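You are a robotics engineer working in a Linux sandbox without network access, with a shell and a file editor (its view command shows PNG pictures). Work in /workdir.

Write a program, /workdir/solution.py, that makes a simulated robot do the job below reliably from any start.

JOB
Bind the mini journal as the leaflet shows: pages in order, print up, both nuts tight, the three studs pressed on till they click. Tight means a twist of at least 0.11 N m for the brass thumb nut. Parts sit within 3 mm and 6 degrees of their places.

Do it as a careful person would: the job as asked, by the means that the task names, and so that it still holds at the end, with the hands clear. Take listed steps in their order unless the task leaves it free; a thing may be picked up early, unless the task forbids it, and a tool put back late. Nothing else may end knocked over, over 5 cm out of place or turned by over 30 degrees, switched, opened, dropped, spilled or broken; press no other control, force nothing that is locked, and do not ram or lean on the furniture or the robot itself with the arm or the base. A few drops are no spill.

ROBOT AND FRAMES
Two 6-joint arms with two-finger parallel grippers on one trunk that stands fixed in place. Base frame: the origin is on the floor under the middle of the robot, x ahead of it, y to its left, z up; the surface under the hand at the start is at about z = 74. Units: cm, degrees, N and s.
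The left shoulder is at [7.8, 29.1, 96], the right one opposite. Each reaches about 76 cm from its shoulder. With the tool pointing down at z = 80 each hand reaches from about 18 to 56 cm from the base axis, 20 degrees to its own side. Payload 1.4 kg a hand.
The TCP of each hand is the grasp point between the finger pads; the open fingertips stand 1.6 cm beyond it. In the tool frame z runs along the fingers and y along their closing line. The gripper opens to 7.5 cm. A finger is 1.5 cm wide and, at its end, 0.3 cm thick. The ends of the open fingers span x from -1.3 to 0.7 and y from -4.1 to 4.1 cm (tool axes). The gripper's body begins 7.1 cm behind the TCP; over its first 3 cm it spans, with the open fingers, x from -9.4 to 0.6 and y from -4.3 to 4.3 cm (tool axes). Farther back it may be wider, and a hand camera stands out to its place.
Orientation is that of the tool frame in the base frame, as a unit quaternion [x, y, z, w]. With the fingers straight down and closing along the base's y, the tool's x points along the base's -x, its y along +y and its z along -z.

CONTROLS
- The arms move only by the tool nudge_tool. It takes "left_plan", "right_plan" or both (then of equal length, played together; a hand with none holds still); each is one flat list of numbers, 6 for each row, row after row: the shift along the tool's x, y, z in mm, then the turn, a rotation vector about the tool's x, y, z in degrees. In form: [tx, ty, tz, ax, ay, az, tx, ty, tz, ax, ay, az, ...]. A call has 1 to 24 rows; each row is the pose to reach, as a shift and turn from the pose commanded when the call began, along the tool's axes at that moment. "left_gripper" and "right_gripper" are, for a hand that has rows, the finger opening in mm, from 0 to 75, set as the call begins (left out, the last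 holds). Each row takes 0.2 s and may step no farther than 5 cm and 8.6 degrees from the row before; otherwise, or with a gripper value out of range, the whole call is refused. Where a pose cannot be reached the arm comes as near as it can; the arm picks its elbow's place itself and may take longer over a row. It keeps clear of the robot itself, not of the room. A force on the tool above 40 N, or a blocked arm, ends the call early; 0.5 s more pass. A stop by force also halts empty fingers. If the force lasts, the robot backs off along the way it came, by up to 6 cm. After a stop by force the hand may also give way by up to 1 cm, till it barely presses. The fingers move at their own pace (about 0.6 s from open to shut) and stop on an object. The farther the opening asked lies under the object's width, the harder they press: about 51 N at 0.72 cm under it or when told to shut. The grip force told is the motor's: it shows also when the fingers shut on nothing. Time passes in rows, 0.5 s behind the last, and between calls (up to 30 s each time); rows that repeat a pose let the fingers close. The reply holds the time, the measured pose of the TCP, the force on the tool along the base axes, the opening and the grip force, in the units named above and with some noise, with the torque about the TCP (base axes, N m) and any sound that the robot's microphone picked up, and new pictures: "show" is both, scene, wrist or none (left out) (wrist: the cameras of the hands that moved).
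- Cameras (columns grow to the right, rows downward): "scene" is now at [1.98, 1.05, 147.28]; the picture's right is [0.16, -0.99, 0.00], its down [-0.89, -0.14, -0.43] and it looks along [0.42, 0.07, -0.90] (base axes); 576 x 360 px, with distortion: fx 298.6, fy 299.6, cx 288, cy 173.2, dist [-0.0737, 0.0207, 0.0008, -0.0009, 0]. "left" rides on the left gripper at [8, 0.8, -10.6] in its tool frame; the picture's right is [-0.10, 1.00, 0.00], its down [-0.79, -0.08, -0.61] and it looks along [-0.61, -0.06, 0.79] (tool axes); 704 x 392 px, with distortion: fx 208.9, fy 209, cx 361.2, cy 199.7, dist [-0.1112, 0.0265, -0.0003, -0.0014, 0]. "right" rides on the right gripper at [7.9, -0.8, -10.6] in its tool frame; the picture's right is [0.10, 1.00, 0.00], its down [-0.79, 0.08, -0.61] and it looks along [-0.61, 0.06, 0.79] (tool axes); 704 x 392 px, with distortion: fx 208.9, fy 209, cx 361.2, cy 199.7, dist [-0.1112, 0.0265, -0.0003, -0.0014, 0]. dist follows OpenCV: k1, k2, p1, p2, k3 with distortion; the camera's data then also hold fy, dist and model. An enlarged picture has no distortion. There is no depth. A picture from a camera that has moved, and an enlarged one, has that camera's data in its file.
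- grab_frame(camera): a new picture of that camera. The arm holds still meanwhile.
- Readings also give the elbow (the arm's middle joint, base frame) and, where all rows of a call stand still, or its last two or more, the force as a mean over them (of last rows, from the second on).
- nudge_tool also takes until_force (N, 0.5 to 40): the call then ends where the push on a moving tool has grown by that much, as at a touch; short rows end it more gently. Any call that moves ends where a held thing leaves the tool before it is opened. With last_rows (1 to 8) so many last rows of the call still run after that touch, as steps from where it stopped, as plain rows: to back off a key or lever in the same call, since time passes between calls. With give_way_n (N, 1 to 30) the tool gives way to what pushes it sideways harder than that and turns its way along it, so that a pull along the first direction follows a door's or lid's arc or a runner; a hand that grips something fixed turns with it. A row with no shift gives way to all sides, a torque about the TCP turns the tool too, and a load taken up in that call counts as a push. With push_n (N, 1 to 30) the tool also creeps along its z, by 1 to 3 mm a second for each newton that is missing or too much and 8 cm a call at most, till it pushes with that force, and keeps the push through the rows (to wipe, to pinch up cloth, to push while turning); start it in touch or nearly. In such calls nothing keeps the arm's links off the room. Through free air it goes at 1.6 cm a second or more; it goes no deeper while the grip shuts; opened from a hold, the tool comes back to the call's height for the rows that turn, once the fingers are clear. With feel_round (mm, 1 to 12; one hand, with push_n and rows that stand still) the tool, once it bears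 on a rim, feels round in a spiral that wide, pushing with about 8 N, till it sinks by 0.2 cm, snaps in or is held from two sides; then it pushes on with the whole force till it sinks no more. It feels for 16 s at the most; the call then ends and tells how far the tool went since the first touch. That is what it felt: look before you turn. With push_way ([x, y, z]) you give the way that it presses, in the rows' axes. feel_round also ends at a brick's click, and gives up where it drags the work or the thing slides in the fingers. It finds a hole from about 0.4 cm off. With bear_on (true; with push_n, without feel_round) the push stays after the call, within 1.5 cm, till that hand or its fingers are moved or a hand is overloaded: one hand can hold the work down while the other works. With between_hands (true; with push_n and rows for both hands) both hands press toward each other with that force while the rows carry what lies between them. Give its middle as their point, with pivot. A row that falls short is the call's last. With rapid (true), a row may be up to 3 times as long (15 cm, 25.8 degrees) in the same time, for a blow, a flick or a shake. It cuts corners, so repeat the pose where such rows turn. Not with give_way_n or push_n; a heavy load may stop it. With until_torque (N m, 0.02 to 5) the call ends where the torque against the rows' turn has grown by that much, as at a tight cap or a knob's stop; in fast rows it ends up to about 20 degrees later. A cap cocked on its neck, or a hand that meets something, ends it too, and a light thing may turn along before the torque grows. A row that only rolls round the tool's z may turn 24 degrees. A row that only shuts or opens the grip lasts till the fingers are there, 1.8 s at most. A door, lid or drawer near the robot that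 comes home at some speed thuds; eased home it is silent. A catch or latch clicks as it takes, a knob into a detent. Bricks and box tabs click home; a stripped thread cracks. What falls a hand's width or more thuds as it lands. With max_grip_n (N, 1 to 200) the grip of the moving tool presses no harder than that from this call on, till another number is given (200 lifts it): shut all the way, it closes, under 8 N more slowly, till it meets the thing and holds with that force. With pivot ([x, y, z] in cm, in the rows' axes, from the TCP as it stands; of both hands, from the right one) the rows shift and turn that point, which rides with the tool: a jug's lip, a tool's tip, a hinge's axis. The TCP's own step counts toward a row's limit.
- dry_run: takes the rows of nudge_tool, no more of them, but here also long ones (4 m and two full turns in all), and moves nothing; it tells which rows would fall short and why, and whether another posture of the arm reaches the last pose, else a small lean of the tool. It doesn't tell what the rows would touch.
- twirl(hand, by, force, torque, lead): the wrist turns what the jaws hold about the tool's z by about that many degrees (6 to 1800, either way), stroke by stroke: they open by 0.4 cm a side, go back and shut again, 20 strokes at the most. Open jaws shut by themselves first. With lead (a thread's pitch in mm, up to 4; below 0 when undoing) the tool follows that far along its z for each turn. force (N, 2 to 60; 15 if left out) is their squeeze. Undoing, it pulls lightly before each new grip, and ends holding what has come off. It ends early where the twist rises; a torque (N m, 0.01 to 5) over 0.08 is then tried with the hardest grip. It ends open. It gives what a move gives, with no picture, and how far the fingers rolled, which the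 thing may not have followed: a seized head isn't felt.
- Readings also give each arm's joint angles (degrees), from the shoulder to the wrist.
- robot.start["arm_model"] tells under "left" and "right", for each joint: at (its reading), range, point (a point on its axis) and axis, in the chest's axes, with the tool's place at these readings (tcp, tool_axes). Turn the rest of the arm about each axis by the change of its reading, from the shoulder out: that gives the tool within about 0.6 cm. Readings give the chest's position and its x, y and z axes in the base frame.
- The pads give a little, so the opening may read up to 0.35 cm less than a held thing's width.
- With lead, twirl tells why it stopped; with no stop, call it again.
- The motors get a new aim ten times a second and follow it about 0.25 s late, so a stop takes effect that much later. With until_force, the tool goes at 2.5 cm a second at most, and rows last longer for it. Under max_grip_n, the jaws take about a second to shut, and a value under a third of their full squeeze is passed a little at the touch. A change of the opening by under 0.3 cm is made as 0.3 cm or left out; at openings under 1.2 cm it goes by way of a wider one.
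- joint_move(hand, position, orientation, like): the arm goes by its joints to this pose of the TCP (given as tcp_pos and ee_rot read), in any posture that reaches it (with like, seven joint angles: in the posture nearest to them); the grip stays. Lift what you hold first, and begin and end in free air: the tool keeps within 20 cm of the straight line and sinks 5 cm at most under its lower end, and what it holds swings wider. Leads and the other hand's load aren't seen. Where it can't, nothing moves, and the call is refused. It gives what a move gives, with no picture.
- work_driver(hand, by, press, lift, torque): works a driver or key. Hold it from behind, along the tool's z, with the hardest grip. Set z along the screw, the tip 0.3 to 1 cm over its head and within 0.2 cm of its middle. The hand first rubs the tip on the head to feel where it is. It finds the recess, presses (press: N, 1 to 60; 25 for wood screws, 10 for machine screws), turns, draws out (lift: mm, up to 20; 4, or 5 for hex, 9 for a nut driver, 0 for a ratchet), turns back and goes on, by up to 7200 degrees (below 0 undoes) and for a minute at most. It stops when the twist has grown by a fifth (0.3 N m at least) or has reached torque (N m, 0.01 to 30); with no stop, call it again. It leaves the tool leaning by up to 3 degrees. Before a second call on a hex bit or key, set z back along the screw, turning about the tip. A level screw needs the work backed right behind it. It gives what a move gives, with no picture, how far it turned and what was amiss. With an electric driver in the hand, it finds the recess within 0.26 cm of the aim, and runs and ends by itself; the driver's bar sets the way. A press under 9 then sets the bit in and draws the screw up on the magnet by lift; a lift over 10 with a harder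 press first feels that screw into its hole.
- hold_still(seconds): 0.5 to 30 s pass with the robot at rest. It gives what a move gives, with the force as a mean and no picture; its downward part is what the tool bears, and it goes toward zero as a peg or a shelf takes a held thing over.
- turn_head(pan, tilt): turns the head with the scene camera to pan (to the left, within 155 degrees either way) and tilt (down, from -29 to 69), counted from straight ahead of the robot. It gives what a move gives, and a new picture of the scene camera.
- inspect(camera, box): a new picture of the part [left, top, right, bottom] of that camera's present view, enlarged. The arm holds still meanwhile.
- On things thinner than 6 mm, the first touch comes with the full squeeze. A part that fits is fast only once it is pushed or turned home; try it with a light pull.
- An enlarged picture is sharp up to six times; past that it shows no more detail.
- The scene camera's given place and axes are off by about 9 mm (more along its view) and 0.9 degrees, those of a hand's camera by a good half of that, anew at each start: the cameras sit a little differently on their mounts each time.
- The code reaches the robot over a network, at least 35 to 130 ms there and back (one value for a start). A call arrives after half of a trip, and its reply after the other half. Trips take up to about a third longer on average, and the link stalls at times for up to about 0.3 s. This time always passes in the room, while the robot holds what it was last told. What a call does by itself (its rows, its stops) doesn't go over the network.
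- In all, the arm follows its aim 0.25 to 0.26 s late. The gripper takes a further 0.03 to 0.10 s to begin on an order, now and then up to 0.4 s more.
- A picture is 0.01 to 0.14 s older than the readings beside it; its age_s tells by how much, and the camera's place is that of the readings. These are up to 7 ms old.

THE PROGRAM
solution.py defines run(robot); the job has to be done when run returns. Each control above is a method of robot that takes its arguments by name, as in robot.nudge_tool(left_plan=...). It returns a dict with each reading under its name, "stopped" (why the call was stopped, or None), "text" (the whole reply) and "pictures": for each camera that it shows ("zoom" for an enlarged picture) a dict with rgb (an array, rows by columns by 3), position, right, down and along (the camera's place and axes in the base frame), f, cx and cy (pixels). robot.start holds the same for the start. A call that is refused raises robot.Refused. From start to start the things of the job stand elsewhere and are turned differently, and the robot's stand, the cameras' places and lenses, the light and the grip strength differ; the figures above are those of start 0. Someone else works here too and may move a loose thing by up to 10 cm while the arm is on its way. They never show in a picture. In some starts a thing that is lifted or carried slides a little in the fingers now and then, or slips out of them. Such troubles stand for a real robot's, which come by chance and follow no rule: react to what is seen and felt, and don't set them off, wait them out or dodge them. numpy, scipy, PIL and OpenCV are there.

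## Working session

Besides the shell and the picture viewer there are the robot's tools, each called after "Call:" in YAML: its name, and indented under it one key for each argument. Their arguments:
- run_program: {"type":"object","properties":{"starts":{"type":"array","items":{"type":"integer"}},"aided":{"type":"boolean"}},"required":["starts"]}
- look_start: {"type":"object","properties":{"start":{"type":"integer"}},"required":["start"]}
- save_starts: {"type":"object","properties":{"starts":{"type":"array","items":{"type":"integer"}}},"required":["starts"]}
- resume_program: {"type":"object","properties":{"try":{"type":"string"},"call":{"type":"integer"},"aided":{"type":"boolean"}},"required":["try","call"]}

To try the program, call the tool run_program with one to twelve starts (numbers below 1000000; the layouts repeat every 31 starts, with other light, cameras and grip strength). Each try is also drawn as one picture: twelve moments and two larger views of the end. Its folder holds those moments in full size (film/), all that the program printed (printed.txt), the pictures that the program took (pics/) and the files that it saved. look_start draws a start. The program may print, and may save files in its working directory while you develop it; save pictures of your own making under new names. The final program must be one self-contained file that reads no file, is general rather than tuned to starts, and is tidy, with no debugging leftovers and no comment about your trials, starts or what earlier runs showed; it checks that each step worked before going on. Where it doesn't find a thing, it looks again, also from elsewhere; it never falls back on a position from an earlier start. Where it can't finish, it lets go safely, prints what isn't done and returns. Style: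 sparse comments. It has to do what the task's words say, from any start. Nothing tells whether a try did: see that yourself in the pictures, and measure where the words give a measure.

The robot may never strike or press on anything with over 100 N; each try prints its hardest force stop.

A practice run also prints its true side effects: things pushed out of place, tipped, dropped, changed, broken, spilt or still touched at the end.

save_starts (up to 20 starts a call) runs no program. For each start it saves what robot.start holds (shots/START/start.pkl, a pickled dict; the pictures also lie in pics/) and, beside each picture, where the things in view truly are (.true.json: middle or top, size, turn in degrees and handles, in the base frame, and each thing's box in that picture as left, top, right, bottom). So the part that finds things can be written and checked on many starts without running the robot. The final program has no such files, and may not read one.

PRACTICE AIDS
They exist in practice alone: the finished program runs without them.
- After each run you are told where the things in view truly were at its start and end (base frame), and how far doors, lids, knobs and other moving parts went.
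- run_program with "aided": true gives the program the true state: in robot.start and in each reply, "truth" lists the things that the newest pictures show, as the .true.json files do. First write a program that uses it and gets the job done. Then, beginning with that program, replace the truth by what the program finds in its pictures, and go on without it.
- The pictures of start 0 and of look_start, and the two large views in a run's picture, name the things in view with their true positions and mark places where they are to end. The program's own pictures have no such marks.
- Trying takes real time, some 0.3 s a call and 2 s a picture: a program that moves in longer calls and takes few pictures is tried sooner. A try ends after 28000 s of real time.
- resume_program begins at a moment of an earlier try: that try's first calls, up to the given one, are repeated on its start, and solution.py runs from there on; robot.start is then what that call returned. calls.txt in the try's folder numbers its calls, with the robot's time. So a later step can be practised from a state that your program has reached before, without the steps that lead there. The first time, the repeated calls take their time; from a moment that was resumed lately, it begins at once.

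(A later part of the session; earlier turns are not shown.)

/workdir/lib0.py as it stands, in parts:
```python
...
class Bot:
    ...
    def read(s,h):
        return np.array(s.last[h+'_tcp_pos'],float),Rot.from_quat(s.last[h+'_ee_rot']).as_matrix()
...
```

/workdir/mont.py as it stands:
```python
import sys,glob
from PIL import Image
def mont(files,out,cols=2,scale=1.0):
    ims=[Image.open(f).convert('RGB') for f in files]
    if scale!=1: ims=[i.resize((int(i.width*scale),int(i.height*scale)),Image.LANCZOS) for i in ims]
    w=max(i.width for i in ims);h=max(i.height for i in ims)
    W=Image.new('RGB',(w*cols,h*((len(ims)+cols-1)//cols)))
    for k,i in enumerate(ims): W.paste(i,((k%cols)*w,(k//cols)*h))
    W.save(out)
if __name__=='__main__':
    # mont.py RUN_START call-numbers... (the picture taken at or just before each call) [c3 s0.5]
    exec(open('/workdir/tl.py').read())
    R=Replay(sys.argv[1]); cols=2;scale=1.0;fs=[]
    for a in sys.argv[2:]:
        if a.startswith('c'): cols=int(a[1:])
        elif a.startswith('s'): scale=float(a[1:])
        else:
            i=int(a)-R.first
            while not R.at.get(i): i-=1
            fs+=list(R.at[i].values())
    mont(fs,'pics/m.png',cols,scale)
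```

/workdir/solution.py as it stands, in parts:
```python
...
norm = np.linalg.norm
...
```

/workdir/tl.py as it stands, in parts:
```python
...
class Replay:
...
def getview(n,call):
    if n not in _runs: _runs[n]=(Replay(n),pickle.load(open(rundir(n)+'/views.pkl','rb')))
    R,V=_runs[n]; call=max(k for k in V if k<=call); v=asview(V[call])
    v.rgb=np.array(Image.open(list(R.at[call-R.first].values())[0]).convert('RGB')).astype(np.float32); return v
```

```bash
cd /workdir && cat src/h_bench.py src/i_sheets.py x1.py
```

```text
PARKED = np.array([24.0, 40.0, 100.0])
HELD, SLIPPED = [0.02, 0.02, 0.02, 0.2, 0.2, 0.2], [0.5, 0.3, 0.4, 3, 6, 3]


class Bench:
    """What is known of the things on the bench, and the moves that all steps share. One hand works at a time."""

    def __init__(self, robot):
        self.robot = robot
        self.hands = [Hand(robot, side) for side in ("left", "right")]
        self.sheets, self.nuts, self.studs = binding_order(), nuts(), studs()
        self.things, self.done = self.sheets + self.nuts + self.studs, []
        self.hand = self.load = self.hold = None
        self.board = np.eye(4)
        self.head_turns = [(0, 58), (8, 64), (-8, 53)]

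    def others(self, thing):
        return [other for other in self.things if other is not thing and other.T is not None]

    def prepare(self):
        for hand in self.hands:
            hand.travel(tool(PARKED * [1, hand.sign, 1]), lambda T: 0, opening=7.5)
            hand.sync()
        view = self.survey()[0]
        R = turn([0, 0, heading((view.T @ inv(view.told))[:3, 0])])
        for hand in self.hands:
            hand.world = frame((view.T[:3, 3] - R @ view.told[:3, 3]) * [1, 1, 0], R)
        for hand in sorted(self.hands, key=lambda hand: -norm(hand.shoulder[:2])):
            self.use(hand)
            self.calibrate()

    def head_views(self):
        pan, tilt = self.head_turns[0]
        self.head_turns.append(self.head_turns.pop(0))
        whole = View(self.robot.turn_head(pan=pan, tilt=tilt)["pictures"]["scene"])
        world, views = inv(find_mat(whole)), []
        for y in (0, 28, -28):
            uv = whole.project([[x, y + dy, MAT_Z] for x in BENCH[:, 0] for dy in (-17, 17)], world @ whole.told)
            box = np.clip([uv.min(0), uv.max(0)], 0, whole.size).astype(int).ravel().tolist()
            view = View(self.robot.inspect(camera="scene", box=box)["pictures"]["zoom"])
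            view.T = world @ view.told
            views.append(locate(view, 1.0, 2.0))
            world = view.T @ inv(view.told)
        return views

    def survey(self):
        """Looks over the bench from the head for all that is still loose."""
        self.park()
        for _ in range(6):
            try:
                views = self.head_views()
                break
            except Trouble:
                continue
        else:
            raise Trouble("the mat doesn't show")
        for thing in self.things:
            if thing not in self.done:
                T = thing.spot(views, self.others(thing))
                if thing.T is None or (T is not None and norm(T[:2, 3] - thing.T[:2, 3]) > 1.5):
                    thing.T = T
        return views

    def calibrate(self):
        """Finds the camera's place on the hand and the hand's over the mat, and checks both on the posts."""
        hand, tips = self.hand, [[PAD, y, TIP] for y in (-4.8, 4.8)]
        views = [hand.picture(carry(hand.pose, tips), 100)]
        for x, y, z in ((-9, 7, 89), (-11, 12, 91), (-7, 4, 88), (-12, 1, 90)):
            hand.forget()
            try:
                self.cross(self.vantage([x, y * hand.sign, z]))
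                views.append(hand.picture(carry(hand.pose, tips), 100))
                hand.fingertips(views)
                hand.look([x + 4, y * hand.sign, MAT_Z])
                self.cross(self.vantage([-2, POST_Y, 86]))
                if self.measure_posts(hand.look([0, POST_Y, BOARD_Z])):
                    return
            except Trouble as trouble:
                say("calibrate", trouble)  #D
                continue
        raise Trouble(f"the {hand.side} hand can't find its place over the mat")

    def vantage(self, point):
        """The pose at point, or as near to it as will do, from which the camera looks on."""
        for back, lean in ((0, 0), (0, 10), (0, 20), (3, 20), (3, 30), (6, 30), (9, 30), (12, 30)):
            yaw = self.hand.bearing(point) * min(back / 6, 1)
            goal = tool(point - turn([0, 0, self.hand.bearing(point)])[:, 0] * back, lean, yaw)
            if self.hand.elbow(goal) > 35:
                return goal
        raise Trouble("a place to look from is out of reach")

    def measure_posts(self, view):
        fits = [POST.fit([view], self.board @ frame([x, POST_Y, POST_Z - 0.5]), [0.2, 0.2, 0.01, 0.1, 0.1, 0.1])
                for x in (-POST_X, POST_X)]
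        near, far = (T[:3, 3] for T, _ in fits)
        say("posts", near[:2], far[:2], fits[0][1], fits[1][1], view.support, self.robot.truth("back board"))  #D
        if min(sureness for _, sureness in fits) < 0.4 or abs(norm(far - near) - 2 * POST_X) > 0.15:
            return False
        R = turn([0, 0, heading(far - near)])
        self.board = frame(((near + far) / 2 - R @ [0, POST_Y, 0]) * [1, 1, 0], R)
        return True

    def park(self):
        if self.hand is not None:
            self.cross(self.hand.world @ tool(PARKED * [1, self.hand.sign, 1]))
            self.hand = None

    def use(self, hand):
        if hand is not self.hand:
            self.park()
            self.hand = hand

    def cross(self, goal, opening=None):
        """Goes to goal over everything on the bench, low with a load so that a slip does no harm."""
        points = np.vstack([finger_points(max(self.hand.width, opening or 0)), body_points(self.hand)])
        if self.load is not None:
            points = np.vstack([points, carry(self.hold, self.load.shell)])
        floor = 81.0 if self.load is None else 78.5
        self.hand.travel(goal, lambda T: crossing_lift(carry(T, points), floor), opening=opening)

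    def see(self, thing, T):
        view = self.hand.look(carry(T, 1.2 * thing.shell))
        self.support = view.support  #D
        return [view if isinstance(thing, Sheet) else self.hand.picture(T[:3, 3], 120)]

    def grasp(self, thing, force):
        if not -0.6 < self.hand.grip(0, force) - thing.width < 0.35:
            raise Trouble(f"the fingers missed the {thing.name}")
        self.load, self.hold = thing, inv(self.hand.pose) @ thing.T

    def watch(self, sigma=HELD):
        """Sees where the load sits in the fingers now, and gives its pose."""
        if self.hand.width < self.load.width - 0.6:
            raise Trouble(f"the {self.load.name} slipped out")
        views = self.see(self.load, self.hand.pose @ self.hold)
        T = self.load.find(views, self.hand.pose @ self.hold, sigma, SLIPPED)
        say("   watch", T[:3, 3], "slip", gap(T, self.hand.pose @ self.hold), self.load.sure, self.support)  #D
        self.hold = inv(self.hand.pose) @ T
        return T

    def line_up(self, entry, points, tolerance, height):
        """Brings the load to where a dip by height takes these points of it to their places at entry."""
        hand = self.hand
        for _ in range(8):
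            self.watch()
            way = hand.dip_way()[0]
            goal = moved(entry @ inv(self.hold), -height * way)
            measure = gauge(carry(entry, points), tolerance, goal[:3, 3]) @ (np.eye(6) + np.outer(way, np.eye(6)[2]))
            measure, miss = np.vstack([measure, np.diag([0, 0, 3, 0.4, 0.4, 0.1])[2:]]), gap(goal, hand.pose)
            say("   line", measure @ miss, hand.q[2])  #D
            if norm(measure @ miss) < 1.2:
                return
            if norm(miss[:3]) > 0.6:
                hand.go(goal, pace=0.7)
            else:
                hand.settle(goal, measure, 4)
        self.watch()

    def set_down(self, T):
        self.cross(raised(T, 1.2) @ inv(self.hold))
        self.watch()
        self.hand.go(raised(T, 0.1) @ inv(self.hold), pace=0.5)
        self.let_go(T)

    def let_go(self, T):
        thing, self.load = self.load, None
        thing.T = T
        self.hand.grip(thing.width + 0.9)
        self.hand.go(raised(self.hand.pose, 4), slack=9)


def rail_stops(bench, sheet):
    """Free places on the rails, the nearest to the jig first."""
    spots = lattice(*np.outer([-1, 1], sheet.shell[-1, :2] + [0.6, 2.2]), 0.5)[2].reshape(-1, 2)
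    spots, others = np.c_[spots, np.full(len(spots), 0.2)], bench.others(sheet)
    places = [frame([x, side * y, RAIL_Z + sheet.thickness]) for y in np.arange(10.5 + sheet.width / 2, 35 - sheet.width / 2, 1.5)
              for x in (-7.5, 7.5) for side in (-1, 1)]
    return [T for T in places if (ground(carry(T, sheet.shell * [0.5, 1, 1])) == RAIL_Z).all()
            and headroom(carry(T, spots - (sheet.thickness + 0.15) * UP), others) >= 0
            and max(other.top_at(carry(T, spots)).max() for other in others) == 0]


def sheet_grip(bench, sheet, source, target):
    """The cost, hand and grip of the easiest way to carry a sheet. Leaning and a stretched arm cost precision."""
    best, others = (np.inf, None, None), bench.others(sheet)
    fingers = np.vstack([finger_points(sheet.width + extra) for extra in (-0.2, 0.9, 1.9)])
    for lean, shift in itertools.product(range(0, 50, 5), (0, -1.5, 1.5)):
        cost = lean / 10 + abs(shift) / 2
        if cost >= best[0]:
            continue
        room = headroom(carry(source @ pinch(lean, 0, -sheet.thickness, shift), fingers), others)
        grip = pinch(lean, 0, -sheet.thickness - min(room, 0.3), shift)
        if room < -0.07:
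            continue
        for hand in bench.hands:
            bend = hand.elbow(target @ grip)
            total = cost + max(60 - bend, 0) / 10 + 2 * (room < 0.4)
            if bend > 25 and total < best[0] and all(hand.elbow(raised(T @ grip, up)) > 26 for T, up in ((source, 0), (source, 4), (target, 3))):
                best = total, hand, grip
    return best


def sheet_route(bench, sheet, seat):
    """The hand, the grip and, where the sheet is better taken anew on the way, a stop on the rails."""
    cost, hand, grip = sheet_grip(bench, sheet, sheet.T, seat)
    best = cost - 0.6, hand, grip, None
    for stop in rail_stops(bench, sheet)[::2] if cost > 2.7 else []:
        onward = sheet_grip(bench, sheet, stop, seat)[0]
        if onward < best[0]:
            cost, hand, grip = sheet_grip(bench, sheet, sheet.T, stop)
            if onward + 0.1 * cost < best[0]:
                best = onward + 0.1 * cost, hand, grip, stop
    if best[1] is None:
        raise Trouble(f"there is no way to take the {sheet.name}")
    say("==", sheet.name, best[0], best[1].side, "lean", tilt(best[2] @ frame([0, 0, 0], DOWN)), best[2][:3, 3], None if best[3] is None else best[3][:2, 3])  #D
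    return best[1:]


def see_lying(bench, sheet):
    """Measures the sheet's pose. Gives how far it is from where it was thought to be."""
    before, sheet.T = sheet.T, None
    views = bench.see(sheet, before)
    T = sheet.find(views, before, [0.5, 0.5, 0.3, 3, 3, 4], [1.2, 1.2, 0.6, 5, 5, 8])
    say("   lying", T[:3, 3], angles(T[:3, :3]), sheet.sure, bench.support)  #D
    flat = frame(T[:3, 3], turn([0, 0, heading(T[:3, 0])]))
    room = headroom(carry(flat, sheet.face), bench.others(sheet)) - sheet.thickness
    if abs(room) < 0.35 and tilt(T) < 3.5:
        T = sheet.find(views, raised(flat, -room), *[[0.4, 0.4, 0.02, 0.1, 0.1, 3]] * 2)
    sheet.T = T
    return norm(gap(T, before) * [1, 1, 4, 0.2, 0.2, 0.1])


def take_sheet(bench, sheet, grip):
    """Pinches the sheet by its long edges, unless it doesn't lie as planned."""
    hand = bench.hand
    bench.cross(raised(sheet.T @ grip, 2.5), opening=sheet.width + 1.9)
    hand.sync()
    if see_lying(bench, sheet) > 1:
        return False
    hand.go(raised(sheet.T @ grip, 0.1), pace=1.5)
    if see_lying(bench, sheet) > 1:
        return False
    hand.settle(sheet.T @ grip, np.diag(1 / np.array([0.5, 0.25, 0.12, 1.2, 2, 1.5])))
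    if lowest(grip) > -sheet.thickness - 0.1:
        hand.dip(0.25)
    bench.grasp(sheet, 12)
    T = bench.watch([0.3, 0.3, 0.04, 0.25, 0.25, 2])
    say("   took", hand.width, "depth", T[2, 3] - sheet.thickness - lowest(hand.pose))  #D
    return True


def thread_sheet(bench, sheet, seat):
    """Puts the sheet's holes over the posts and lowers it onto the stack."""
    hand, level = bench.hand, seat[2, 3] - sheet.thickness
    entry = raised(seat, POST_Z - 0.1 - level)
    bench.cross(raised(entry, 1.85) @ inv(bench.hold))
    for _ in range(4):
        bench.line_up(entry, sheet.holes, [0.08, 0.08, 0.22], 0.55)
        for _ in range(2):
            hand.dip(min((hand.pose @ bench.hold)[2, 3] - entry[2, 3] + 0.5, lowest(hand.pose) - level - 0.15))
            off = carry(bench.watch(), sheet.holes) - carry(entry, sheet.holes)
            say("   dip", off.ravel(), hand.reply[hand.side + "_contact_force"])  #D
            if off[:, 2].max() < -0.2 or np.ptp(off[:, 2]) > 0.25:
                break
        if off[:, 2].max() < -0.2 and norm(off[:, :2], axis=1).max() < 0.22:
            break
        hand.go(raised(hand.pose, 1.3), pace=0.7)
    else:
        raise Trouble(f"the {sheet.name} doesn't go onto the posts")
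    drop = min(lowest(hand.pose), (hand.pose @ bench.hold)[2, 3] - sheet.thickness) - level - 0.15
    hand.go(moved(hand.pose, np.r_[-off.mean(0)[:2], -drop, 0, 0, 0]), pace=0.5, learn=False)
    bench.let_go(seat)


def bind_sheet(bench, sheet):
    """One move toward binding the sheet. Tells whether it now lies on the stack."""
    top = BOARD_Z + sum(s.thickness for s in bench.sheets[:bench.sheets.index(sheet) + 1])
    seat = bench.board @ frame([0, POST_Y - sheet.holes[0, 1], top])
    hand, grip, stop = sheet_route(bench, sheet, seat)
    bench.use(hand)
    if not take_sheet(bench, sheet, grip):
        return False
    if stop is not None:
        bench.set_down(stop)
        return False
    thread_sheet(bench, sheet, seat)
    views, sheet.T = bench.see(sheet, seat), None
    sheet.T = sheet.find(views, seat, [0.1, 0.1, 0.05, 0.4, 0.4, 1], [0.6, 0.6, 0.6, 6, 6, 6])
    off = carry(sheet.T, sheet.holes) - carry(seat, sheet.holes)
    say("   laid", off.ravel(), angles(sheet.T[:3, :3]), sheet.sure, bench.support)  #D
    bench.measure_posts(views[0])
    return np.abs(off).max() < 0.3


def main(robot):
    bench = Bench(robot)
    bench.prepare()
    for t in bench.things[11:]:
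        say(t.name, None if t.T is None else t.T[:3, 3], t.score)
    say(bench.hands[0].world[:2, 3], robot.truth("back board"), robot.truth("nut"), robot.truth("stud"))
    for sheet in bench.sheets:
        for attempt in range(5):
            try:
                if sheet.T is None:
                    bench.survey()
                if bind_sheet(bench, sheet):
                    break
            except Trouble as e:
                say("TROUBLE", e)
                if bench.load is not None:
                    return
                bench.hand.go(raised(bench.hand.pose, 3), slack=9)
        else:
            return
        bench.done.append(sheet)
    bench.park()
    mark(bench)
```

```bash
cd /workdir && ls runs | tail -12; grep -n "==\|dip\|TROUBLE\|laid\|took" runs/035_start8/dbg.txt | cut -c1-170
```

```text
031_start17
032_start17
033_start17
034_start12
034_start3
034_start8
035_start0
035_start10
035_start12
035_start25
035_start30
035_start8
9:[21 40] == red page 1.23 left lean 15.0 [-0.46  0.    1.4 ] None
13:[28 50]    took 5.55 depth 0.29
19:[34 60]    dip [-0.09  0.07 -0.32 -0.09  0.08 -0.4 ] [-1.3, 2.1, -0.6]
20:[38 65]    laid [0.02 0.05 0.02 0.02 0.07 0.08] [-0.04 -0.53  0.27] 0.75 58
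22:[38 65] == yellow page 2.33 left lean 45.0 [-1.24  0.    1.21] [-7.5  22.23]
26:[47 78]    took 5.38 depth 0.2
28:[53 89] == yellow page 1.24 left lean 15.0 [-0.46  0.    1.4 ] None
32:[60 98]    took 5.38 depth 0.26
38:[66 106]    dip [-0.05  0.05 -0.38 -0.05  0.08 -0.42] [0.0, -0.1, 0.6]
39:[70 112]    laid [0.06 0.05 0.01 0.06 0.07 0.01] [0.04 0.02 0.21] 0.88 76
41:[70 112] == blue page 1.4 left lean 20.0 [-0.6  0.   1.4] None
45:[79 124]    took 5.55 depth 0.27
59:[100 148]    dip [-0.14  0.08 -0.54 -0.14  0.04 -0.62] [-1.7, 1.9, 0.2]
60:[104 153]    laid [-0.   -0.05  0.   -0.    0.05  0.01] [ 0.1  -0.01  0.84] 0.89 78
62:[104 153] == brown page 2.35 left lean 35.0 [-1.01  0.    1.19] [ 7.5  31.27]
66:[112 166]    took 5.42 depth 0.15
68:[118 177] == brown page 1.4 left lean 20.0 [-0.6   0.    1.26] None
72:[128 190]    took 5.42 depth 0.37
78:[134 198]    dip [ 0.01  0.02 -0.47  0.01  0.03 -0.53] [0.1, 0.1, -0.5]
79:[138 204]    laid [-0.04 -0.03 -0.02 -0.04 -0.11 -0.  ] [ 0.01 -0.12 -0.41] 0.8 67
81:[138 204] == pink page 1.4 left lean 20.0 [-0.6  0.   1.4] None
85:[146 214]    took 5.55 depth 0.28
97:[161 230]    dip [-0.06  0.04 -0.34 -0.06  0.08 -0.4 ] [-1.0, 0.3, 0.4]
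98:[165 235]    laid [-0.01  0.04  0.01 -0.01  0.06  0.  ] [0.13 0.04 0.3 ] 0.91 77
100:[165 235] == green page 1.35 left lean 15.0 [-0.46  0.    1.4 ] None
104:[173 246]    took 5.34 depth 0.35
110:[179 255]    dip [-0.09  0.01 -0.51 -0.09  0.01 -0.53] [-1.2, 1.0, -1.0]
111:[183 260]    laid [-0.06  0.03  0.01 -0.06  0.02  0.01] [ 0.37 -0.01  0.26] 0.85 86
113:[183 260] == orange page 1.38 left lean 15.0 [-0.46  0.    1.4 ] None
117:[191 270]    took 5.49 depth 0.23
127:[206 288]    dip [-0.1   0.08 -0.57 -0.1   0.06 -0.64] [1.7, -0.3, -0.6]
128:[210 293]    laid [ 0.02  0.   -0.01  0.02  0.04 -0.02] [0.03 0.06 0.39] 0.82 105
130:[210 293] == purple page 1.39 left lean 15.0 [-0.46  0.    1.4 ] None
134:[218 304]    took 5.36 depth 0.26
153:[255 346]    dip [ 0.18  0.09  0.1   0.18  0.09 -0.11] [1.4, -0.4, 0.8]
155:[257 348]    dip [ 0.2   0.08  0.1   0.2   0.09 -0.12] [-2.3, 1.4, 0.4]
163:[268 360]    dip [-0.11  0.02 -0.44 -0.11  0.02 -0.58] [-1.8, 1.1, -0.8]
164:[272 365]    laid [-0.05  0.02 -0.05 -0.05  0.03 -0.01] [-0.21 -0.33  0.15] 0.75 98
166:[272 365] == teal page 1.4 left lean 20.0 [-0.6  0.   1.4] None
170:[280 377]    took 5.53 depth 0.38
178:[290 390]    dip [-0.01  0.01 -0.51 -0.01 -0.04 -0.54] [3.9, -1.0, 0.9]
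179:[294 395]    laid [-0.1   0.05 -0.04 -0.1   0.   -0.06] [ 0.08  0.15 -0.25] 0.72 100
181:[294 395] == cover 2.25 right lean 25.0 [-0.74  0.    1.31] [ -7.5  -13.38]
185:[303 421]    took 5.72 depth 0.19
187:[308 429] == cover 1.4 left lean 20.0 [-0.6   0.    1.32] None
191:[317 446]    took 5.72 depth 0.33
201:[333 464]    dip [-0.11  0.09 -0.42 -0.11  0.07 -0.46] [-0.4, 0.8, -1.9]
202:[337 469]    laid [ 0.04 -0.05  0.02  0.04 -0.04 -0.01] [0.03 0.21 0.13] 0.83 106
204:[337 469] == spine strip 1.78 right lean 20.0 [-0.6  0.   1.4] [ -7.5 -11.4]
208:[347 496]    took 1.73 depth 0.26
210:[352 505] == spine strip 0.98 left lean 15.0 [-0.46  0.    1.4 ] None
214:[361 523]    took 1.75 depth 0.67
226:[378 542]    dip [ 0.17 -0.08  0.17  0.16 -0.09  0.2 ] [3.3, -1.4, 1.0]
228:[380 544]    dip [ 0.16 -0.07  0.17  0.16 -0.09  0.19] [0.8, -0.5, 1.1]
238:[394 559]    dip [ 0.06 -0.02  0.14  0.06 -0.07  0.17] [-2.1, 0.2, -0.1]
240:[396 561]    dip [ 0.06 -0.02  0.13  0.06 -0.07  0.18] [-1.0, 0.7, 0.9]
252:[414 579]    dip [ 0.05 -0.08  0.12  0.05 -0.06  0.18] [-1.0, 0.2, -0.5]
254:[416 581]    dip [ 0.06 -0.09  0.13  0.06 -0.07  0.18] [-2.4, 0.6, 1.7]
266:[434 600]    dip [ 0.04 -0.06  0.15  0.04 -0.07  0.18] [1.8, -1.2, 0.1]
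268:[436 602]    dip [ 0.04 -0.06  0.14  0.04 -0.06  0.18] [-2.2, 0.8, 1.7]
269:[437 604] TROUBLE the spine strip doesn't go onto the posts
```

```bash
cd /workdir && sed -n '210,270p' runs/035_start8/dbg.txt | cut -c1-170; python3 mont.py 35_8 352 361 375 378 392 394 c3 s0.7
```

```text
[352 505] == spine strip 0.98 left lean 15.0 [-0.46  0.    1.4 ] None
[357 518]    lying [ -7.46 -11.28  75.93] [0.26 0.21 1.16] 0.83 71
[359 520]    lying [ -7.44 -11.28  75.9 ] [ 0.02 -0.07  1.11] 0.85 56
[361 523]    watch [ -7.42 -11.16  75.88] slip [ 0.04  0.15  0.01  0.   -0.05 -0.03] 0.77 55
[361 523]    took 1.75 depth 0.67
[363 527]    watch [-0.17  2.24 82.9 ] slip [-0.16  0.06  0.1   1.32  0.16  0.89] 0.86 93
[363 527]    line [ 7.16 -6.05 -0.58  7.16 -7.99  0.64 -3.58 -0.61 -0.33 -0.12] 56.0
[365 529]    watch [ 0.13  1.72 81.93] slip [-0.    0.   -0.    0.    0.02 -0.02] 0.88 76
[365 529]    line [ 0.34  1.   -0.02  0.34  0.96  0.02 -0.66  0.06  0.07 -0.  ] 58.9
[368 532]    watch [ 0.03  1.72 81.75] slip [-0.    0.   -0.    0.01 -0.   -0.  ] 0.88 76
[368 532]    line [ 0.98  1.04 -0.02  0.98  1.44  0.03 -0.11  0.08 -0.02  0.02] 59.2
[371 535]    watch [ 0.14  1.98 81.77] slip [0.   0.01 0.   0.   0.03 0.  ] 0.87 77
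[371 535]    line [-0.38 -2.19  0.05 -0.38 -2.08 -0.07 -0.15 -0.24  0.1   0.01] 59.1
[376 540]    watch [ 0.11  1.8  81.71] slip [-0.   -0.01 -0.    0.   -0.01  0.03] 0.85 76
[376 540]    line [-0.2   0.16 -0.01 -0.2   0.38  0.01  0.02 -0.05 -0.01  0.01] 58.8
[378 542]    watch [ 0.11  1.8  81.34] slip [ 0.01 -0.    0.    0.    0.09  0.01] 0.87 75
[378 542]    dip [ 0.17 -0.08  0.17  0.16 -0.09  0.2 ] [3.3, -1.4, 1.0]
[380 544]    watch [ 0.1   1.81 81.34] slip [-0.    0.   -0.    0.    0.07 -0.01] 0.86 77
[380 544]    dip [ 0.16 -0.07  0.17  0.16 -0.09  0.19] [0.8, -0.5, 1.1]
[382 546]    watch [-0.01  1.85 82.7 ] slip [ 0.   -0.    0.    0.    0.01 -0.  ] 0.89 93
[382 546]    line [ 4.58 -1.87 -0.44  4.58 -1.66  0.51 -2.96 -0.12 -0.24  0.01] 57.0
[384 548]    watch [-0.    1.91 81.65] slip [-0.    0.   -0.   -0.    0.03  0.05] 0.82 75
[384 548]    line [ 1.   -0.91 -0.01  1.   -1.14  0.    0.19 -0.1  -0.04 -0.01] 59.8
[389 554]    watch [ 0.04  1.72 81.69] slip [-0.   -0.   -0.    0.    0.   -0.02] 0.85 77
[389 554]    line [ 0.67  1.14 -0.01  0.67  1.51  0.01  0.06  0.11 -0.02  0.02] 59.8
[392 556]    watch [ 0.09  1.81 81.76] slip [ 0.   -0.    0.    0.    0.   -0.01] 0.83 74
[392 556]    line [ 0.23 -0.22  0.    0.23  0.36 -0.   -0.14 -0.01  0.03  0.04] 59.6
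[394 559]    watch [ 0.01  1.84 81.32] slip [-0.   -0.    0.    0.   -0.05 -0.01] 0.83 75
[394 559]    dip [ 0.06 -0.02  0.14  0.06 -0.07  0.17] [-2.1, 0.2, -0.1]
[396 561]    watch [ 0.01  1.84 81.31] slip [-0.    0.   -0.    0.   -0.03 -0.01] 0.86 75
[396 561]    dip [ 0.06 -0.02  0.13  0.06 -0.07  0.18] [-1.0, 0.7, 0.9]
[398 563]    watch [-0.06  1.87 82.52] slip [ 0.    0.    0.    0.   -0.01  0.  ] 0.88 89
[398 563]    line [ 4.55 -2.07 -0.32  4.55 -1.46  0.37 -2.42 -0.12 -0.13  0.04] 58.0
[400 565]    watch [ 0.15  1.82 81.58] slip [-0.   -0.   -0.    0.01 -0.02 -0.02] 0.86 75
[400 565]    line [-1.21  0.3   0.08 -1.21  0.15 -0.09  0.42  0.04  0.06 -0.01] 59.6
[405 570]    watch [ 0.08  1.75 81.65] slip [ 0.   -0.    0.    0.   -0.01  0.01] 0.84 77
[405 570]    line [-0.02  0.86  0.06 -0.02  1.24 -0.06  0.18  0.16  0.06  0.02] 60.0
[408 573]    watch [ 0.06  2.   81.65] slip [ 0.    0.01  0.    0.    0.01 -0.01] 0.83 75
[408 573]    line [ 0.14 -2.23  0.1   0.14 -2.14 -0.12  0.2  -0.1   0.13  0.01] 60.4
[412 577]    watch [ 0.08  1.78 81.74] slip [-0.   -0.01 -0.    0.   -0.    0.  ] 0.85 75
[412 577]    line [ 0.22  0.64  0.06  0.22  0.4  -0.06 -0.07  0.14  0.09 -0.02] 60.1
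[414 579]    watch [-0.01  1.81 81.31] slip [-0.   -0.   -0.    0.   -0.02  0.01] 0.81 74
[414 579]    dip [ 0.05 -0.08  0.12  0.05 -0.06  0.18] [-1.0, 0.2, -0.5]
[416 581]    watch [ 0.    1.8  81.31] slip [ 0.   -0.    0.    0.01 -0.    0.  ] 0.84 74
[416 581]    dip [ 0.06 -0.09  0.13  0.06 -0.07  0.18] [-2.4, 0.6, 1.7]
[418 583]    watch [-0.03  1.73 82.49] slip [ 0.   -0.    0.    0.   -0.01 -0.02] 0.86 90
[418 583]    line [ 4.14  0.17 -0.3   4.14 -0.05  0.35 -2.33 -0.03 -0.12 -0.01] 57.8
[420 585]    watch [ 0.24  1.88 81.68] slip [-0.    0.    0.    0.01 -0.03  0.  ] 0.88 74
[420 585]    line [-1.98 -0.49  0.08 -1.98 -0.93 -0.1   0.1   0.01  0.11 -0.03] 59.2
[425 591]    watch [ 0.14  1.78 81.65] slip [-0.    0.   -0.    0.01 -0.01  0.  ] 0.86 76
[425 591]    line [-0.85  0.42  0.08 -0.85  0.79 -0.09  0.2   0.15  0.09  0.02] 59.8
[427 592]    watch [-0.03  1.85 81.57] slip [-0.    0.   -0.    0.01 -0.02  0.01] 0.85 75
[427 592]    line [ 1.05 -0.33  0.05  1.05  0.04 -0.05  0.43  0.11  0.01  0.02] 60.3
[432 598]    watch [ 0.08  1.78 81.74] slip [ 0.  0. -0.  0. -0. -0.] 0.86 76
[432 598]    line [ 0.22  0.48  0.02  0.22  0.56 -0.01 -0.09  0.15  0.04  0.01] 59.6
[434 600]    watch [-0.01  1.82 81.33] slip [-0.   -0.   -0.    0.   -0.01  0.  ] 0.84 74
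[434 600]    dip [ 0.04 -0.06  0.15  0.04 -0.07  0.18] [1.8, -1.2, 0.1]
[436 602]    watch [-0.02  1.82 81.32] slip [ 0.   -0.    0.    0.   -0.01  0.  ] 0.84 75
[436 602]    dip [ 0.04 -0.06  0.14  0.04 -0.06  0.18] [-2.2, 0.8, 1.7]
[437 604] TROUBLE the spine strip doesn't go onto the posts
```

View /workdir/pics/m.png

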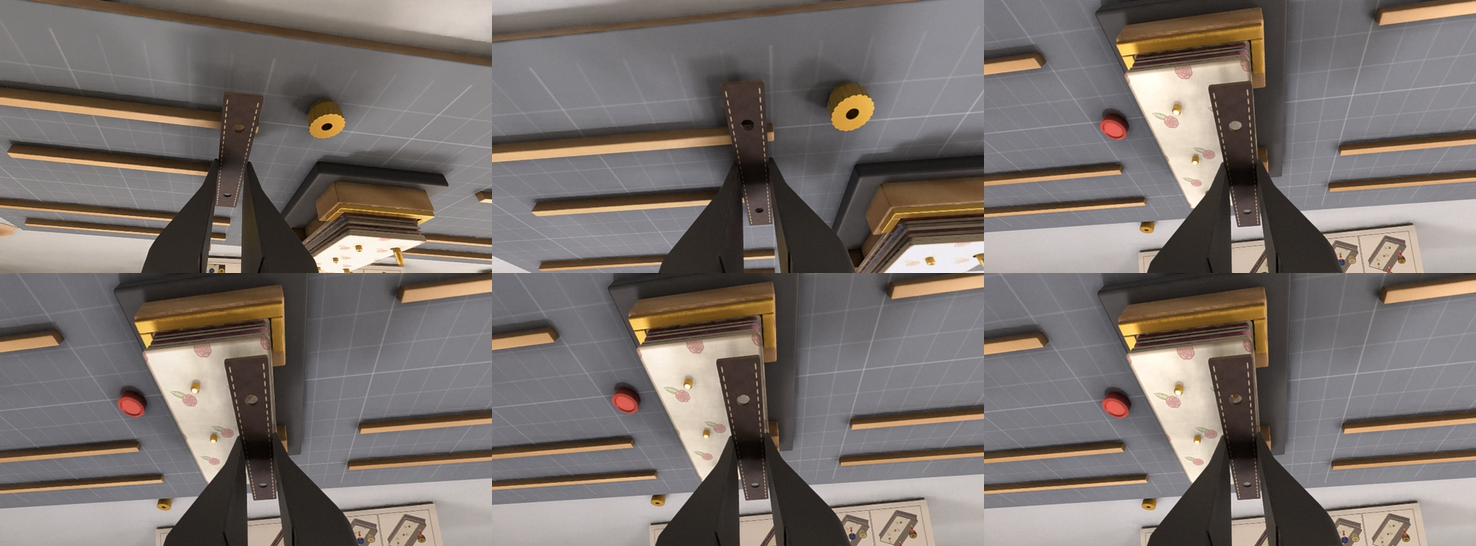

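```bash
cd /workdir && cat > t25.py <<'E'
exec(open('tl.py').read())
R=Replay('35_8')
for i in range(353,381):
    n,k,r=R.log[i]
    if 'left_tcp_pos' in r: print(i,n,{a:(b if not isinstance(b,list) else len(b)//6) for a,b in k.items()},r['left_tcp_pos'],r['left_joint angles'],r['left_contact_force'],r['left_grip_width'])
    else: print(i,n)
for i in (357,359,361): print(i,getview('35_8',i).T[:3,3],getview('35_8',i).told[:3,3])
E
python3 t25.py
```

```text
353 nudge_tool {'right_plan': 23, 'give_way_n': 30} [24.13, 40.19, 99.96] [-22.7, -4.9, 0.0, 105.1, 80.6, 91.5, -26.2] [0.3, -0.7, -0.6] 6.61
354 nudge_tool {'left_plan': 24, 'give_way_n': 30, 'left_gripper': 37.0} [44.41, -3.36, 79.61] [41.4, 59.7, 0.0, 56.1, 52.5, 100.2, 36.5] [-1.1, 0.9, -0.3] 3.82
355 nudge_tool {'left_plan': 1, 'give_way_n': 30, 'left_gripper': 37.0} [44.5, -3.2, 79.83] [41.2, 59.8, 0.0, 55.5, 53.4, 100.2, 36.5] [-0.8, 1.3, 0.4] 3.82
356 joint_move {'hand': 'left', 'position': 0, 'orientation': 0, 'like': 1} [44.47, -3.23, 79.82] [41.2, 59.7, 0.0, 55.5, 53.4, 100.2, 36.4] [-0.3, 1.2, 0.3] 3.82
357 inspect
358 nudge_tool {'left_plan': 5, 'give_way_n': 30} [44.69, -3.12, 77.32] [40.9, 61.7, 0.0, 57.5, 49.3, 100.2, 37.6] [2.2, -1.2, -0.8] 3.82
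359 inspect
360 nudge_tool {'left_plan': 1, 'max_grip_n': 12, 'left_gripper': 0.0} [44.63, -2.93, 77.01] [40.8, 61.7, 0.0, 58.3, 48.8, 100.2, 37.6] [-0.3, 0.1, 0.2] 1.75
361 inspect
362 nudge_tool {'left_plan': 12, 'give_way_n': 30} [52.05, 10.45, 83.8] [23.4, 54.7, 0.0, 56.0, 56.2, 96.4, 19.7] [-1.1, 0.1, -1.3] 1.75
363 inspect
364 nudge_tool {'left_plan': 5, 'give_way_n': 30} [52.35, 10.03, 82.78] [23.3, 54.5, 0.0, 58.9, 51.9, 94.9, 18.8] [0.7, -1.0, 0.8] 1.75
365 inspect
366 nudge_tool {'left_plan': 3, 'give_way_n': 30} [52.35, 10.19, 82.6] [23.2, 54.6, 0.0, 59.2, 51.6, 95.2, 18.9] [-2.0, 1.2, -0.3] 1.75
367 nudge_tool {'left_plan': 3, 'give_way_n': 30} [52.33, 10.17, 82.61] [23.2, 54.5, 0.0, 59.2, 51.7, 94.8, 18.6] [1.4, -0.1, 0.7] 1.75
368 inspect
369 nudge_tool {'left_plan': 3, 'give_way_n': 30} [52.31, 10.1, 82.54] [23.3, 54.6, 0.0, 59.2, 51.6, 95.2, 18.9] [-3.3, 0.0, -0.4] 1.75
370 nudge_tool {'left_plan': 3, 'give_way_n': 30} [52.35, 10.25, 82.61] [23.3, 54.6, 0.0, 59.1, 51.8, 95.7, 18.6] [-1.9, 0.6, -0.3] 1.75
371 inspect
372 nudge_tool {'left_plan': 3, 'give_way_n': 30} [52.3, 10.2, 82.62] [23.3, 54.6, 0.0, 59.1, 51.9, 95.4, 18.9] [-1.3, 1.4, -0.4] 1.75
373 nudge_tool {'left_plan': 3, 'give_way_n': 30} [52.32, 10.04, 82.53] [23.4, 54.8, 0.0, 58.7, 52.0, 95.2, 18.9] [-2.3, 1.0, -0.6] 1.75
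374 nudge_tool {'left_plan': 3, 'give_way_n': 30} [52.37, 10.22, 82.58] [23.3, 54.8, 0.0, 58.7, 51.9, 95.5, 18.6] [0.1, -0.3, 0.5] 1.75
375 nudge_tool {'left_plan': 3, 'give_way_n': 30} [52.36, 10.17, 82.57] [23.3, 54.8, 0.0, 58.8, 51.9, 95.1, 18.6] [-0.3, -0.6, 0.1] 1.75
376 inspect
377 nudge_tool {'left_plan': 5, 'give_way_n': 30} [52.38, 10.17, 82.21] [23.3, 55.2, 0.0, 58.7, 51.8, 95.1, 18.6] [3.3, -1.4, 1.0] 1.75
378 inspect
379 nudge_tool {'left_plan': 4, 'give_way_n': 30} [52.36, 10.12, 82.23] [23.3, 55.3, 0.0, 58.6, 51.8, 95.1, 18.6] [0.8, -0.5, 1.1] 1.75
380 inspect
357 [-18.19 -10.8   88.29] [34.04 -2.   87.92]
359 [-17.83 -10.79  85.74] [34.28 -2.09 85.41]
361 [-17.96 -10.68  85.47] [34.19 -1.95 85.12]
```

```bash
cd /workdir && cat > t25.py <<'E'
exec(open('tl.py').read())
for run in ('35_8','35_12','35_30','35_25'):
  R=Replay(run); last=None; out=[]
  for i,(n,k,r) in enumerate(R.log):
    if n=='nudge_tool' and 'give_way_n' not in k and 'refused' not in r:
        s='left' if 'left_plan' in k else 'right'
        d=np.array(r[s+'_tcp_pos'])-last[s+'_tcp_pos']; dq=np.array(r[s+'_joint angles'])-last[s+'_joint angles']
        out.append((i,round(norm(d),2),round(d[2],2),round(np.abs(dq).max(),1),round(r[s+'_joint angles'][3]),'shut' if k[s+'_gripper']==0 else 'open'))
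    if 'left_tcp_pos' in r: last=r
  print(run,[tuple(map(lambda x: x if isinstance(x,str) else float(x),o)) for o in out if o[1]>0.08], len(out))
E
python3 t25.py; grep -n "def grip" -A3 runs/03[0-3]*/solution.py | head -20
```

```text
35_8 [(46.0, 0.12, 0.1, 0.2, 39.0, 'shut'), (68.0, 0.47, -0.3, 1.1, 55.0, 'open'), (111.0, 0.18, 0.15, 0.1, 38.0, 'shut'), (136.0, 0.1, -0.02, 0.2, 66.0, 'open'), (181.0, 0.13, -0.1, 0.3, 55.0, 'open'), (208.0, 0.09, 0.04, 0.2, 53.0, 'open'), (270.0, 0.11, 0.01, 0.3, 58.0, 'open'), (316.0, 0.1, -0.03, 0.5, 60.0, 'shut'), (360.0, 0.37, -0.31, 0.8, 58.0, 'shut')] 29
35_12 [(30.0, 0.23, 0.07, 0.6, 133.0, 'shut'), (58.0, 0.19, 0.19, 0.4, 48.0, 'shut'), (74.0, 0.41, 0.0, 0.9, 56.0, 'open'), (145.0, 0.2, -0.11, 0.4, 63.0, 'open'), (155.0, 0.09, -0.02, 0.2, 113.0, 'shut'), (164.0, 0.1, 0.07, 0.3, 59.0, 'open'), (207.0, 0.13, -0.04, 0.2, 61.0, 'open'), (370.0, 0.25, -0.21, 0.3, 60.0, 'open'), (416.0, 0.22, -0.19, 0.6, 46.0, 'shut'), (439.0, 0.17, -0.07, 0.2, 54.0, 'shut'), (517.0, 0.17, 0.02, 0.3, 60.0, 'shut'), (526.0, 0.12, 0.05, 0.1, 61.0, 'shut'), (534.0, 0.21, -0.08, 0.2, 63.0, 'shut')] 28
35_30 [(40.0, 0.26, -0.25, 0.4, 54.0, 'open'), (50.0, 0.15, -0.05, 0.3, 51.0, 'shut'), (110.0, 0.15, -0.03, 0.7, 66.0, 'open'), (161.0, 0.17, 0.03, 0.5, 42.0, 'shut'), (201.0, 0.17, -0.04, 0.4, 62.0, 'open'), (301.0, 0.11, 0.0, 0.1, 61.0, 'open'), (342.0, 0.31, -0.05, 0.5, 48.0, 'shut'), (359.0, 0.11, 0.05, 0.2, 57.0, 'shut'), (386.0, 0.14, 0.07, 0.2, 52.0, 'shut'), (403.0, 0.3, 0.13, 0.3, 52.0, 'shut')] 27
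35_25 [(37.0, 0.13, 0.03, 0.1, 64.0, 'open'), (84.0, 0.3, -0.27, 0.5, 66.0, 'open'), (148.0, 0.13, -0.03, 0.1, 36.0, 'shut'), (163.0, 0.11, -0.09, 0.3, 48.0, 'shut'), (183.0, 0.12, -0.08, 0.2, 51.0, 'shut'), (237.0, 0.09, 0.02, 0.2, 63.0, 'open')] 26
runs/030_start17/solution.py:492:    def grip(self, opening, force=None, rows=1):
runs/030_start17/solution.py-493-        options = {} if force is None else {"max_grip_n": force}
runs/030_start17/solution.py-494-        self.send([self.aim] * rows, opening=opening, **options)
runs/030_start17/solution.py-495-        return self.width
--
runs/031_start17/solution.py:492:    def grip(self, opening, force=None, rows=1):
runs/031_start17/solution.py-493-        options = {} if force is None else {"max_grip_n": force}
runs/031_start17/solution.py-494-        self.send([self.aim] * rows, opening=opening, **options)
runs/031_start17/solution.py-495-        return self.width
--
runs/032_start17/solution.py:492:    def grip(self, opening, force=None, rows=1):
runs/032_start17/solution.py-493-        options = {} if force is None else {"max_grip_n": force}
runs/032_start17/solution.py-494-        self.send([self.aim] * rows, opening=opening, **options)
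runs/032_start17/solution.py-495-        return self.width
--
runs/033_start17/solution.py:492:    def grip(self, opening, force=None, rows=1):
runs/033_start17/solution.py-493-        options = {} if force is None else {"max_grip_n": force}
runs/033_start17/solution.py-494-        self.send([self.aim] * rows, opening=opening, **options)
runs/033_start17/solution.py-495-        return self.width
```

```bash
cd /workdir && for s in 12 30; do echo; grep "==\|dip\|TROUBLE\|laid\|took" runs/035_start$s/dbg.txt | cut -c1-120 | awk '/== (blue|green|spine|cover|brown)/{p=1} /== (red|yellow|pink|orange|purple|teal)/{p=0} p'; done; grep -B6 TROUBLE runs/035_start25/dbg.txt | cut -c1-150;  grep -B4 -m1 TROUBLE runs/035_start30/dbg.txt | cut -c1-150
```

```text
[76 121] == blue page 2.4 left lean 30.0 [-0.88  0.    1.36] None
[84 136]    took 5.54 depth 0.2
[97 152]    dip [ 0.07 -0.06  0.09  0.07 -0.04  0.09] [0.0, -0.6, 3.9]
[99 154]    dip [ 0.09 -0.06  0.1   0.09 -0.05  0.09] [0.7, -1.4, 4.3]
[123 179]    dip [ 0.02 -0.07  0.08  0.02 -0.05  0.05] [-0.9, 1.5, 0.7]
[125 181]    dip [ 0.02 -0.07  0.04  0.02 -0.05  0.03] [1.8, -2.5, -0.2]
[143 199]    dip [-0.16  0.14 -0.71 -0.16  0.09 -0.67] [1.2, -0.9, 0.0]
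[147 204]    laid [-0.01  0.03  0.01 -0.01 -0.05 -0.  ] [ 0.14  0.08 -0.65] 0.92 60
[147 204] == brown page -0.1 right lean 5.0 [-0.15  0.    1.21] None
[156 220]    took 5.44 depth 0.34
[162 229]    dip [-0.09 -0.01 -0.33 -0.09  0.01 -0.38] [0.1, 0.5, -0.2]
[166 234]    laid [-0.09  0.01 -0.01 -0.09  0.15 -0.  ] [ 0.03 -0.06  0.61] 0.88 80
[209 291] == green page 2.4 left lean 30.0 [-0.88  0.    1.36] None
[216 302]    took 5.34 depth 0.33
[239 329]    dip [-0.05  0.09 -0.27 -0.05  0.11 -0.27] [-0.5, 0.2, -0.1]
[243 334]    laid [0.04 0.04 0.5  0.01 0.07 1.16] [ 5.23 -5.27  0.47] 0.86 70
[243 334] == green page 1.15 right lean 10.0 [1.19 0.   1.38] None
[252 351]    took 5.32 depth 0.26
[278 380]    dip [-0.17 -0.13 -0.51 -0.17 -0.18 -0.58] [-2.0, -1.6, -1.0]
[322 428]    dip [ 0.19  0.06  0.37  0.18 -0.02  0.06] [-1.0, -0.5, 2.0]
[357 463]    dip [-0.13 -0.15 -0.28 -0.13 -0.18 -0.5 ] [-2.1, -1.8, 0.2]
[368 475]    dip [-0.08 -0.06 -0.61 -0.08 -0.1  -0.74] [4.5, 2.6, 0.4]
[372 479]    laid [-0.12 -0.06 -0.   -0.12 -0.11  0.01] [ 0.1  -0.07 -0.37] 0.86 92
[432 571] == cover -0.09 right lean 5.0 [-0.15  0.    1.27] None
[440 582]    took 5.75 depth 0.35
[451 595]    dip [ 0.01 -0.   -0.52  0.01 -0.03 -0.58] [-0.8, 0.0, -0.7]
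[455 600]    laid [-0.08 -0.04 -0.01 -0.08 -0.05 -0.03] [ 0.06  0.17 -0.12] 0.84 140
[455 600] == spine strip 0.4 right lean 10.0 [-0.31  0.    1.38] None
[474 625]    took 1.74 depth 0.41
[495 650]    dip [-0.05 -0.04 -0.52 -0.06  0.01 -0.71] [1.0, 0.9, -0.4]
[499 655]    laid [-0.36 -0.07  0.95 -0.37  0.02  0.47] [0.08 3.8  0.71] 0.86 144
[499 655] == spine strip 0.4 right lean 10.0 [-0.31  0.    1.38] None
[506 665] TROUBLE the fingers missed the spine strip
[507 666] == spine strip 0.4 right lean 10.0 [-0.31  0.    1.38] None
[517 680] TROUBLE the fingers missed the spine strip
[518 682] == spine strip 0.4 right lean 10.0 [-0.31  0.    1.38] None
[526 692] TROUBLE the fingers missed the spine strip
[527 694] == spine strip 0.4 right lean 10.0 [-0.31  0.    1.38] None
[534 704] TROUBLE the fingers missed the spine strip

[63 103] == blue page 2.9 left lean 35.0 [-1.01  0.    1.33] None
[73 121]    took 5.5 depth 0.24
[108 158]    dip [-0.1   0.08 -0.46 -0.1   0.03 -0.41] [0.1, 2.0, -0.3]
[112 163]    laid [ 0.07  0.04  0.01  0.07 -0.03  0.02] [ 0.07 -0.04 -0.13] 0.89 55
[112 163] == brown page 0.4 right lean 10.0 [-0.31  0.    1.24] None
[119 176] TROUBLE the brown page isn't where it was expected
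[125 183] == brown page 0.4 right lean 10.0 [-0.31  0.    1.24] None
[132 198]    took 5.42 depth 0.28
[148 216]    dip [-0.07 -0.04 -0.51 -0.07 -0.07 -0.51] [2.6, 1.5, -0.9]
[152 221]    laid [ 0.01  0.01 -0.01  0.01 -0.03  0.01] [ 0.01 -0.13 -0.28] 0.81 79
[203 284] == green page 2.87 left lean 30.0 [-0.88  0.    1.36] None
[211 300]    took 5.3 depth 0.33
[250 343]    dip [ 0.16 -0.08  0.08  0.16  0.01  0.09] [1.6, -1.6, 0.9]
[252 345]    dip [ 0.23 -0.15  0.08  0.23 -0.06  0.09] [-1.3, 1.5, 1.4]
[270 362]    dip [ 0.13 -0.12  0.08  0.13 -0.09  0.09] [1.4, -0.6, 0.6]
[272 364]    dip [ 0.14 -0.12  0.01  0.14 -0.09  0.01] [-2.1, 1.6, 0.1]
[278 370]    dip [ 0.    0.05 -0.16  0.    0.05 -0.19] [0.1, -0.6, 0.3]
[280 372]    dip [-0.03  0.09 -0.32 -0.03  0.08 -0.37] [-3.5, 2.8, -0.7]
[284 377]    laid [-0.08 -0.02  0.04 -0.08 -0.03 -0.01] [ 0.18  0.36 -0.32] 0.82 72
[353 482] == cover 0.4 right lean 10.0 [-0.31  0.    1.3 ] None
[360 491]    took 5.73 depth 0.25
[376 509]    dip [-0.16 -0.06 -0.52 -0.16 -0.06 -0.67] [-1.7, -0.3, -0.5]
[380 513]    laid [0.09 0.08 0.6  0.08 0.03 0.1 ] [ 0.39  3.92 -0.5 ] 0.91 128
[380 513] == cover 0.4 right lean 10.0 [-0.31  0.    1.3 ] None
[387 520]    took 5.73 depth 0.13
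[393 528]    dip [-0.17 -0.07 -0.59 -0.17 -0.07 -0.69] [2.6, 1.0, -0.2]
[397 532]    laid [-0.04 -0.01 -0.   -0.04 -0.02 -0.03] [ 0.05  0.27 -0.5 ] 0.88 131
[397 532] == spine strip 0.81 right lean 10.0 [-0.31  0.    1.38] None
[404 542]    took 1.76 depth 0.21
[410 551]    dip [-0.1  -0.1  -0.56 -0.1  -0.07 -0.58] [-1.6, -1.1, -0.4]
[414 555]    laid [-0.17 -0.07  0.38 -0.18  0.01  0.47] [ 0.13 -0.72  0.68] 0.79 129
[414 555] == spine strip 0.82 right lean 10.0 [-0.31  0.    1.38] None
[422 564]    took 1.72 depth 0.31
[423 566] TROUBLE the right hand was stopped: stopped in row 4 (right hand): the held thing left the tool; the commanded
[47 73]    watch [  7.49 -13.9   75.89] slip [ 0.04 -0.04  0.04 -0.01  0.1   0.01] 0.96 16
[47 73]    took 5.38 depth 0.32
[50 79]    watch [-7.9  22.16 76.77] slip [-0.   -0.    0.   -0.07  0.01  0.  ] 0.97 0
[53 83] == yellow page 1.4 left lean 20.0 [-0.6  0.   1.4] None
[56 88]    lying [-7.66 22.21 75.87] [0.01 0.09 0.26] 1.0 27
[58 89]    lying [-7.74 22.26 76.05] [ 1.8  -1.92  1.29] 0.45 11
[58 89] TROUBLE the yellow page isn't where it was expected
[112 163]    laid [ 0.07  0.04  0.01  0.07 -0.03  0.02] [ 0.07 -0.04 -0.13] 0.89 55
[112 163] posts [-3.59  1.88] [3.57 1.88] 0.87 0.82 55 None
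[112 163] == brown page 0.4 right lean 10.0 [-0.31  0.    1.24] None
[117 174]    lying [ -7.45 -22.93  75.95] [ 0.11 -0.18 -0.04] 0.93 54
[119 176] TROUBLE the brown page isn't where it was expected
```

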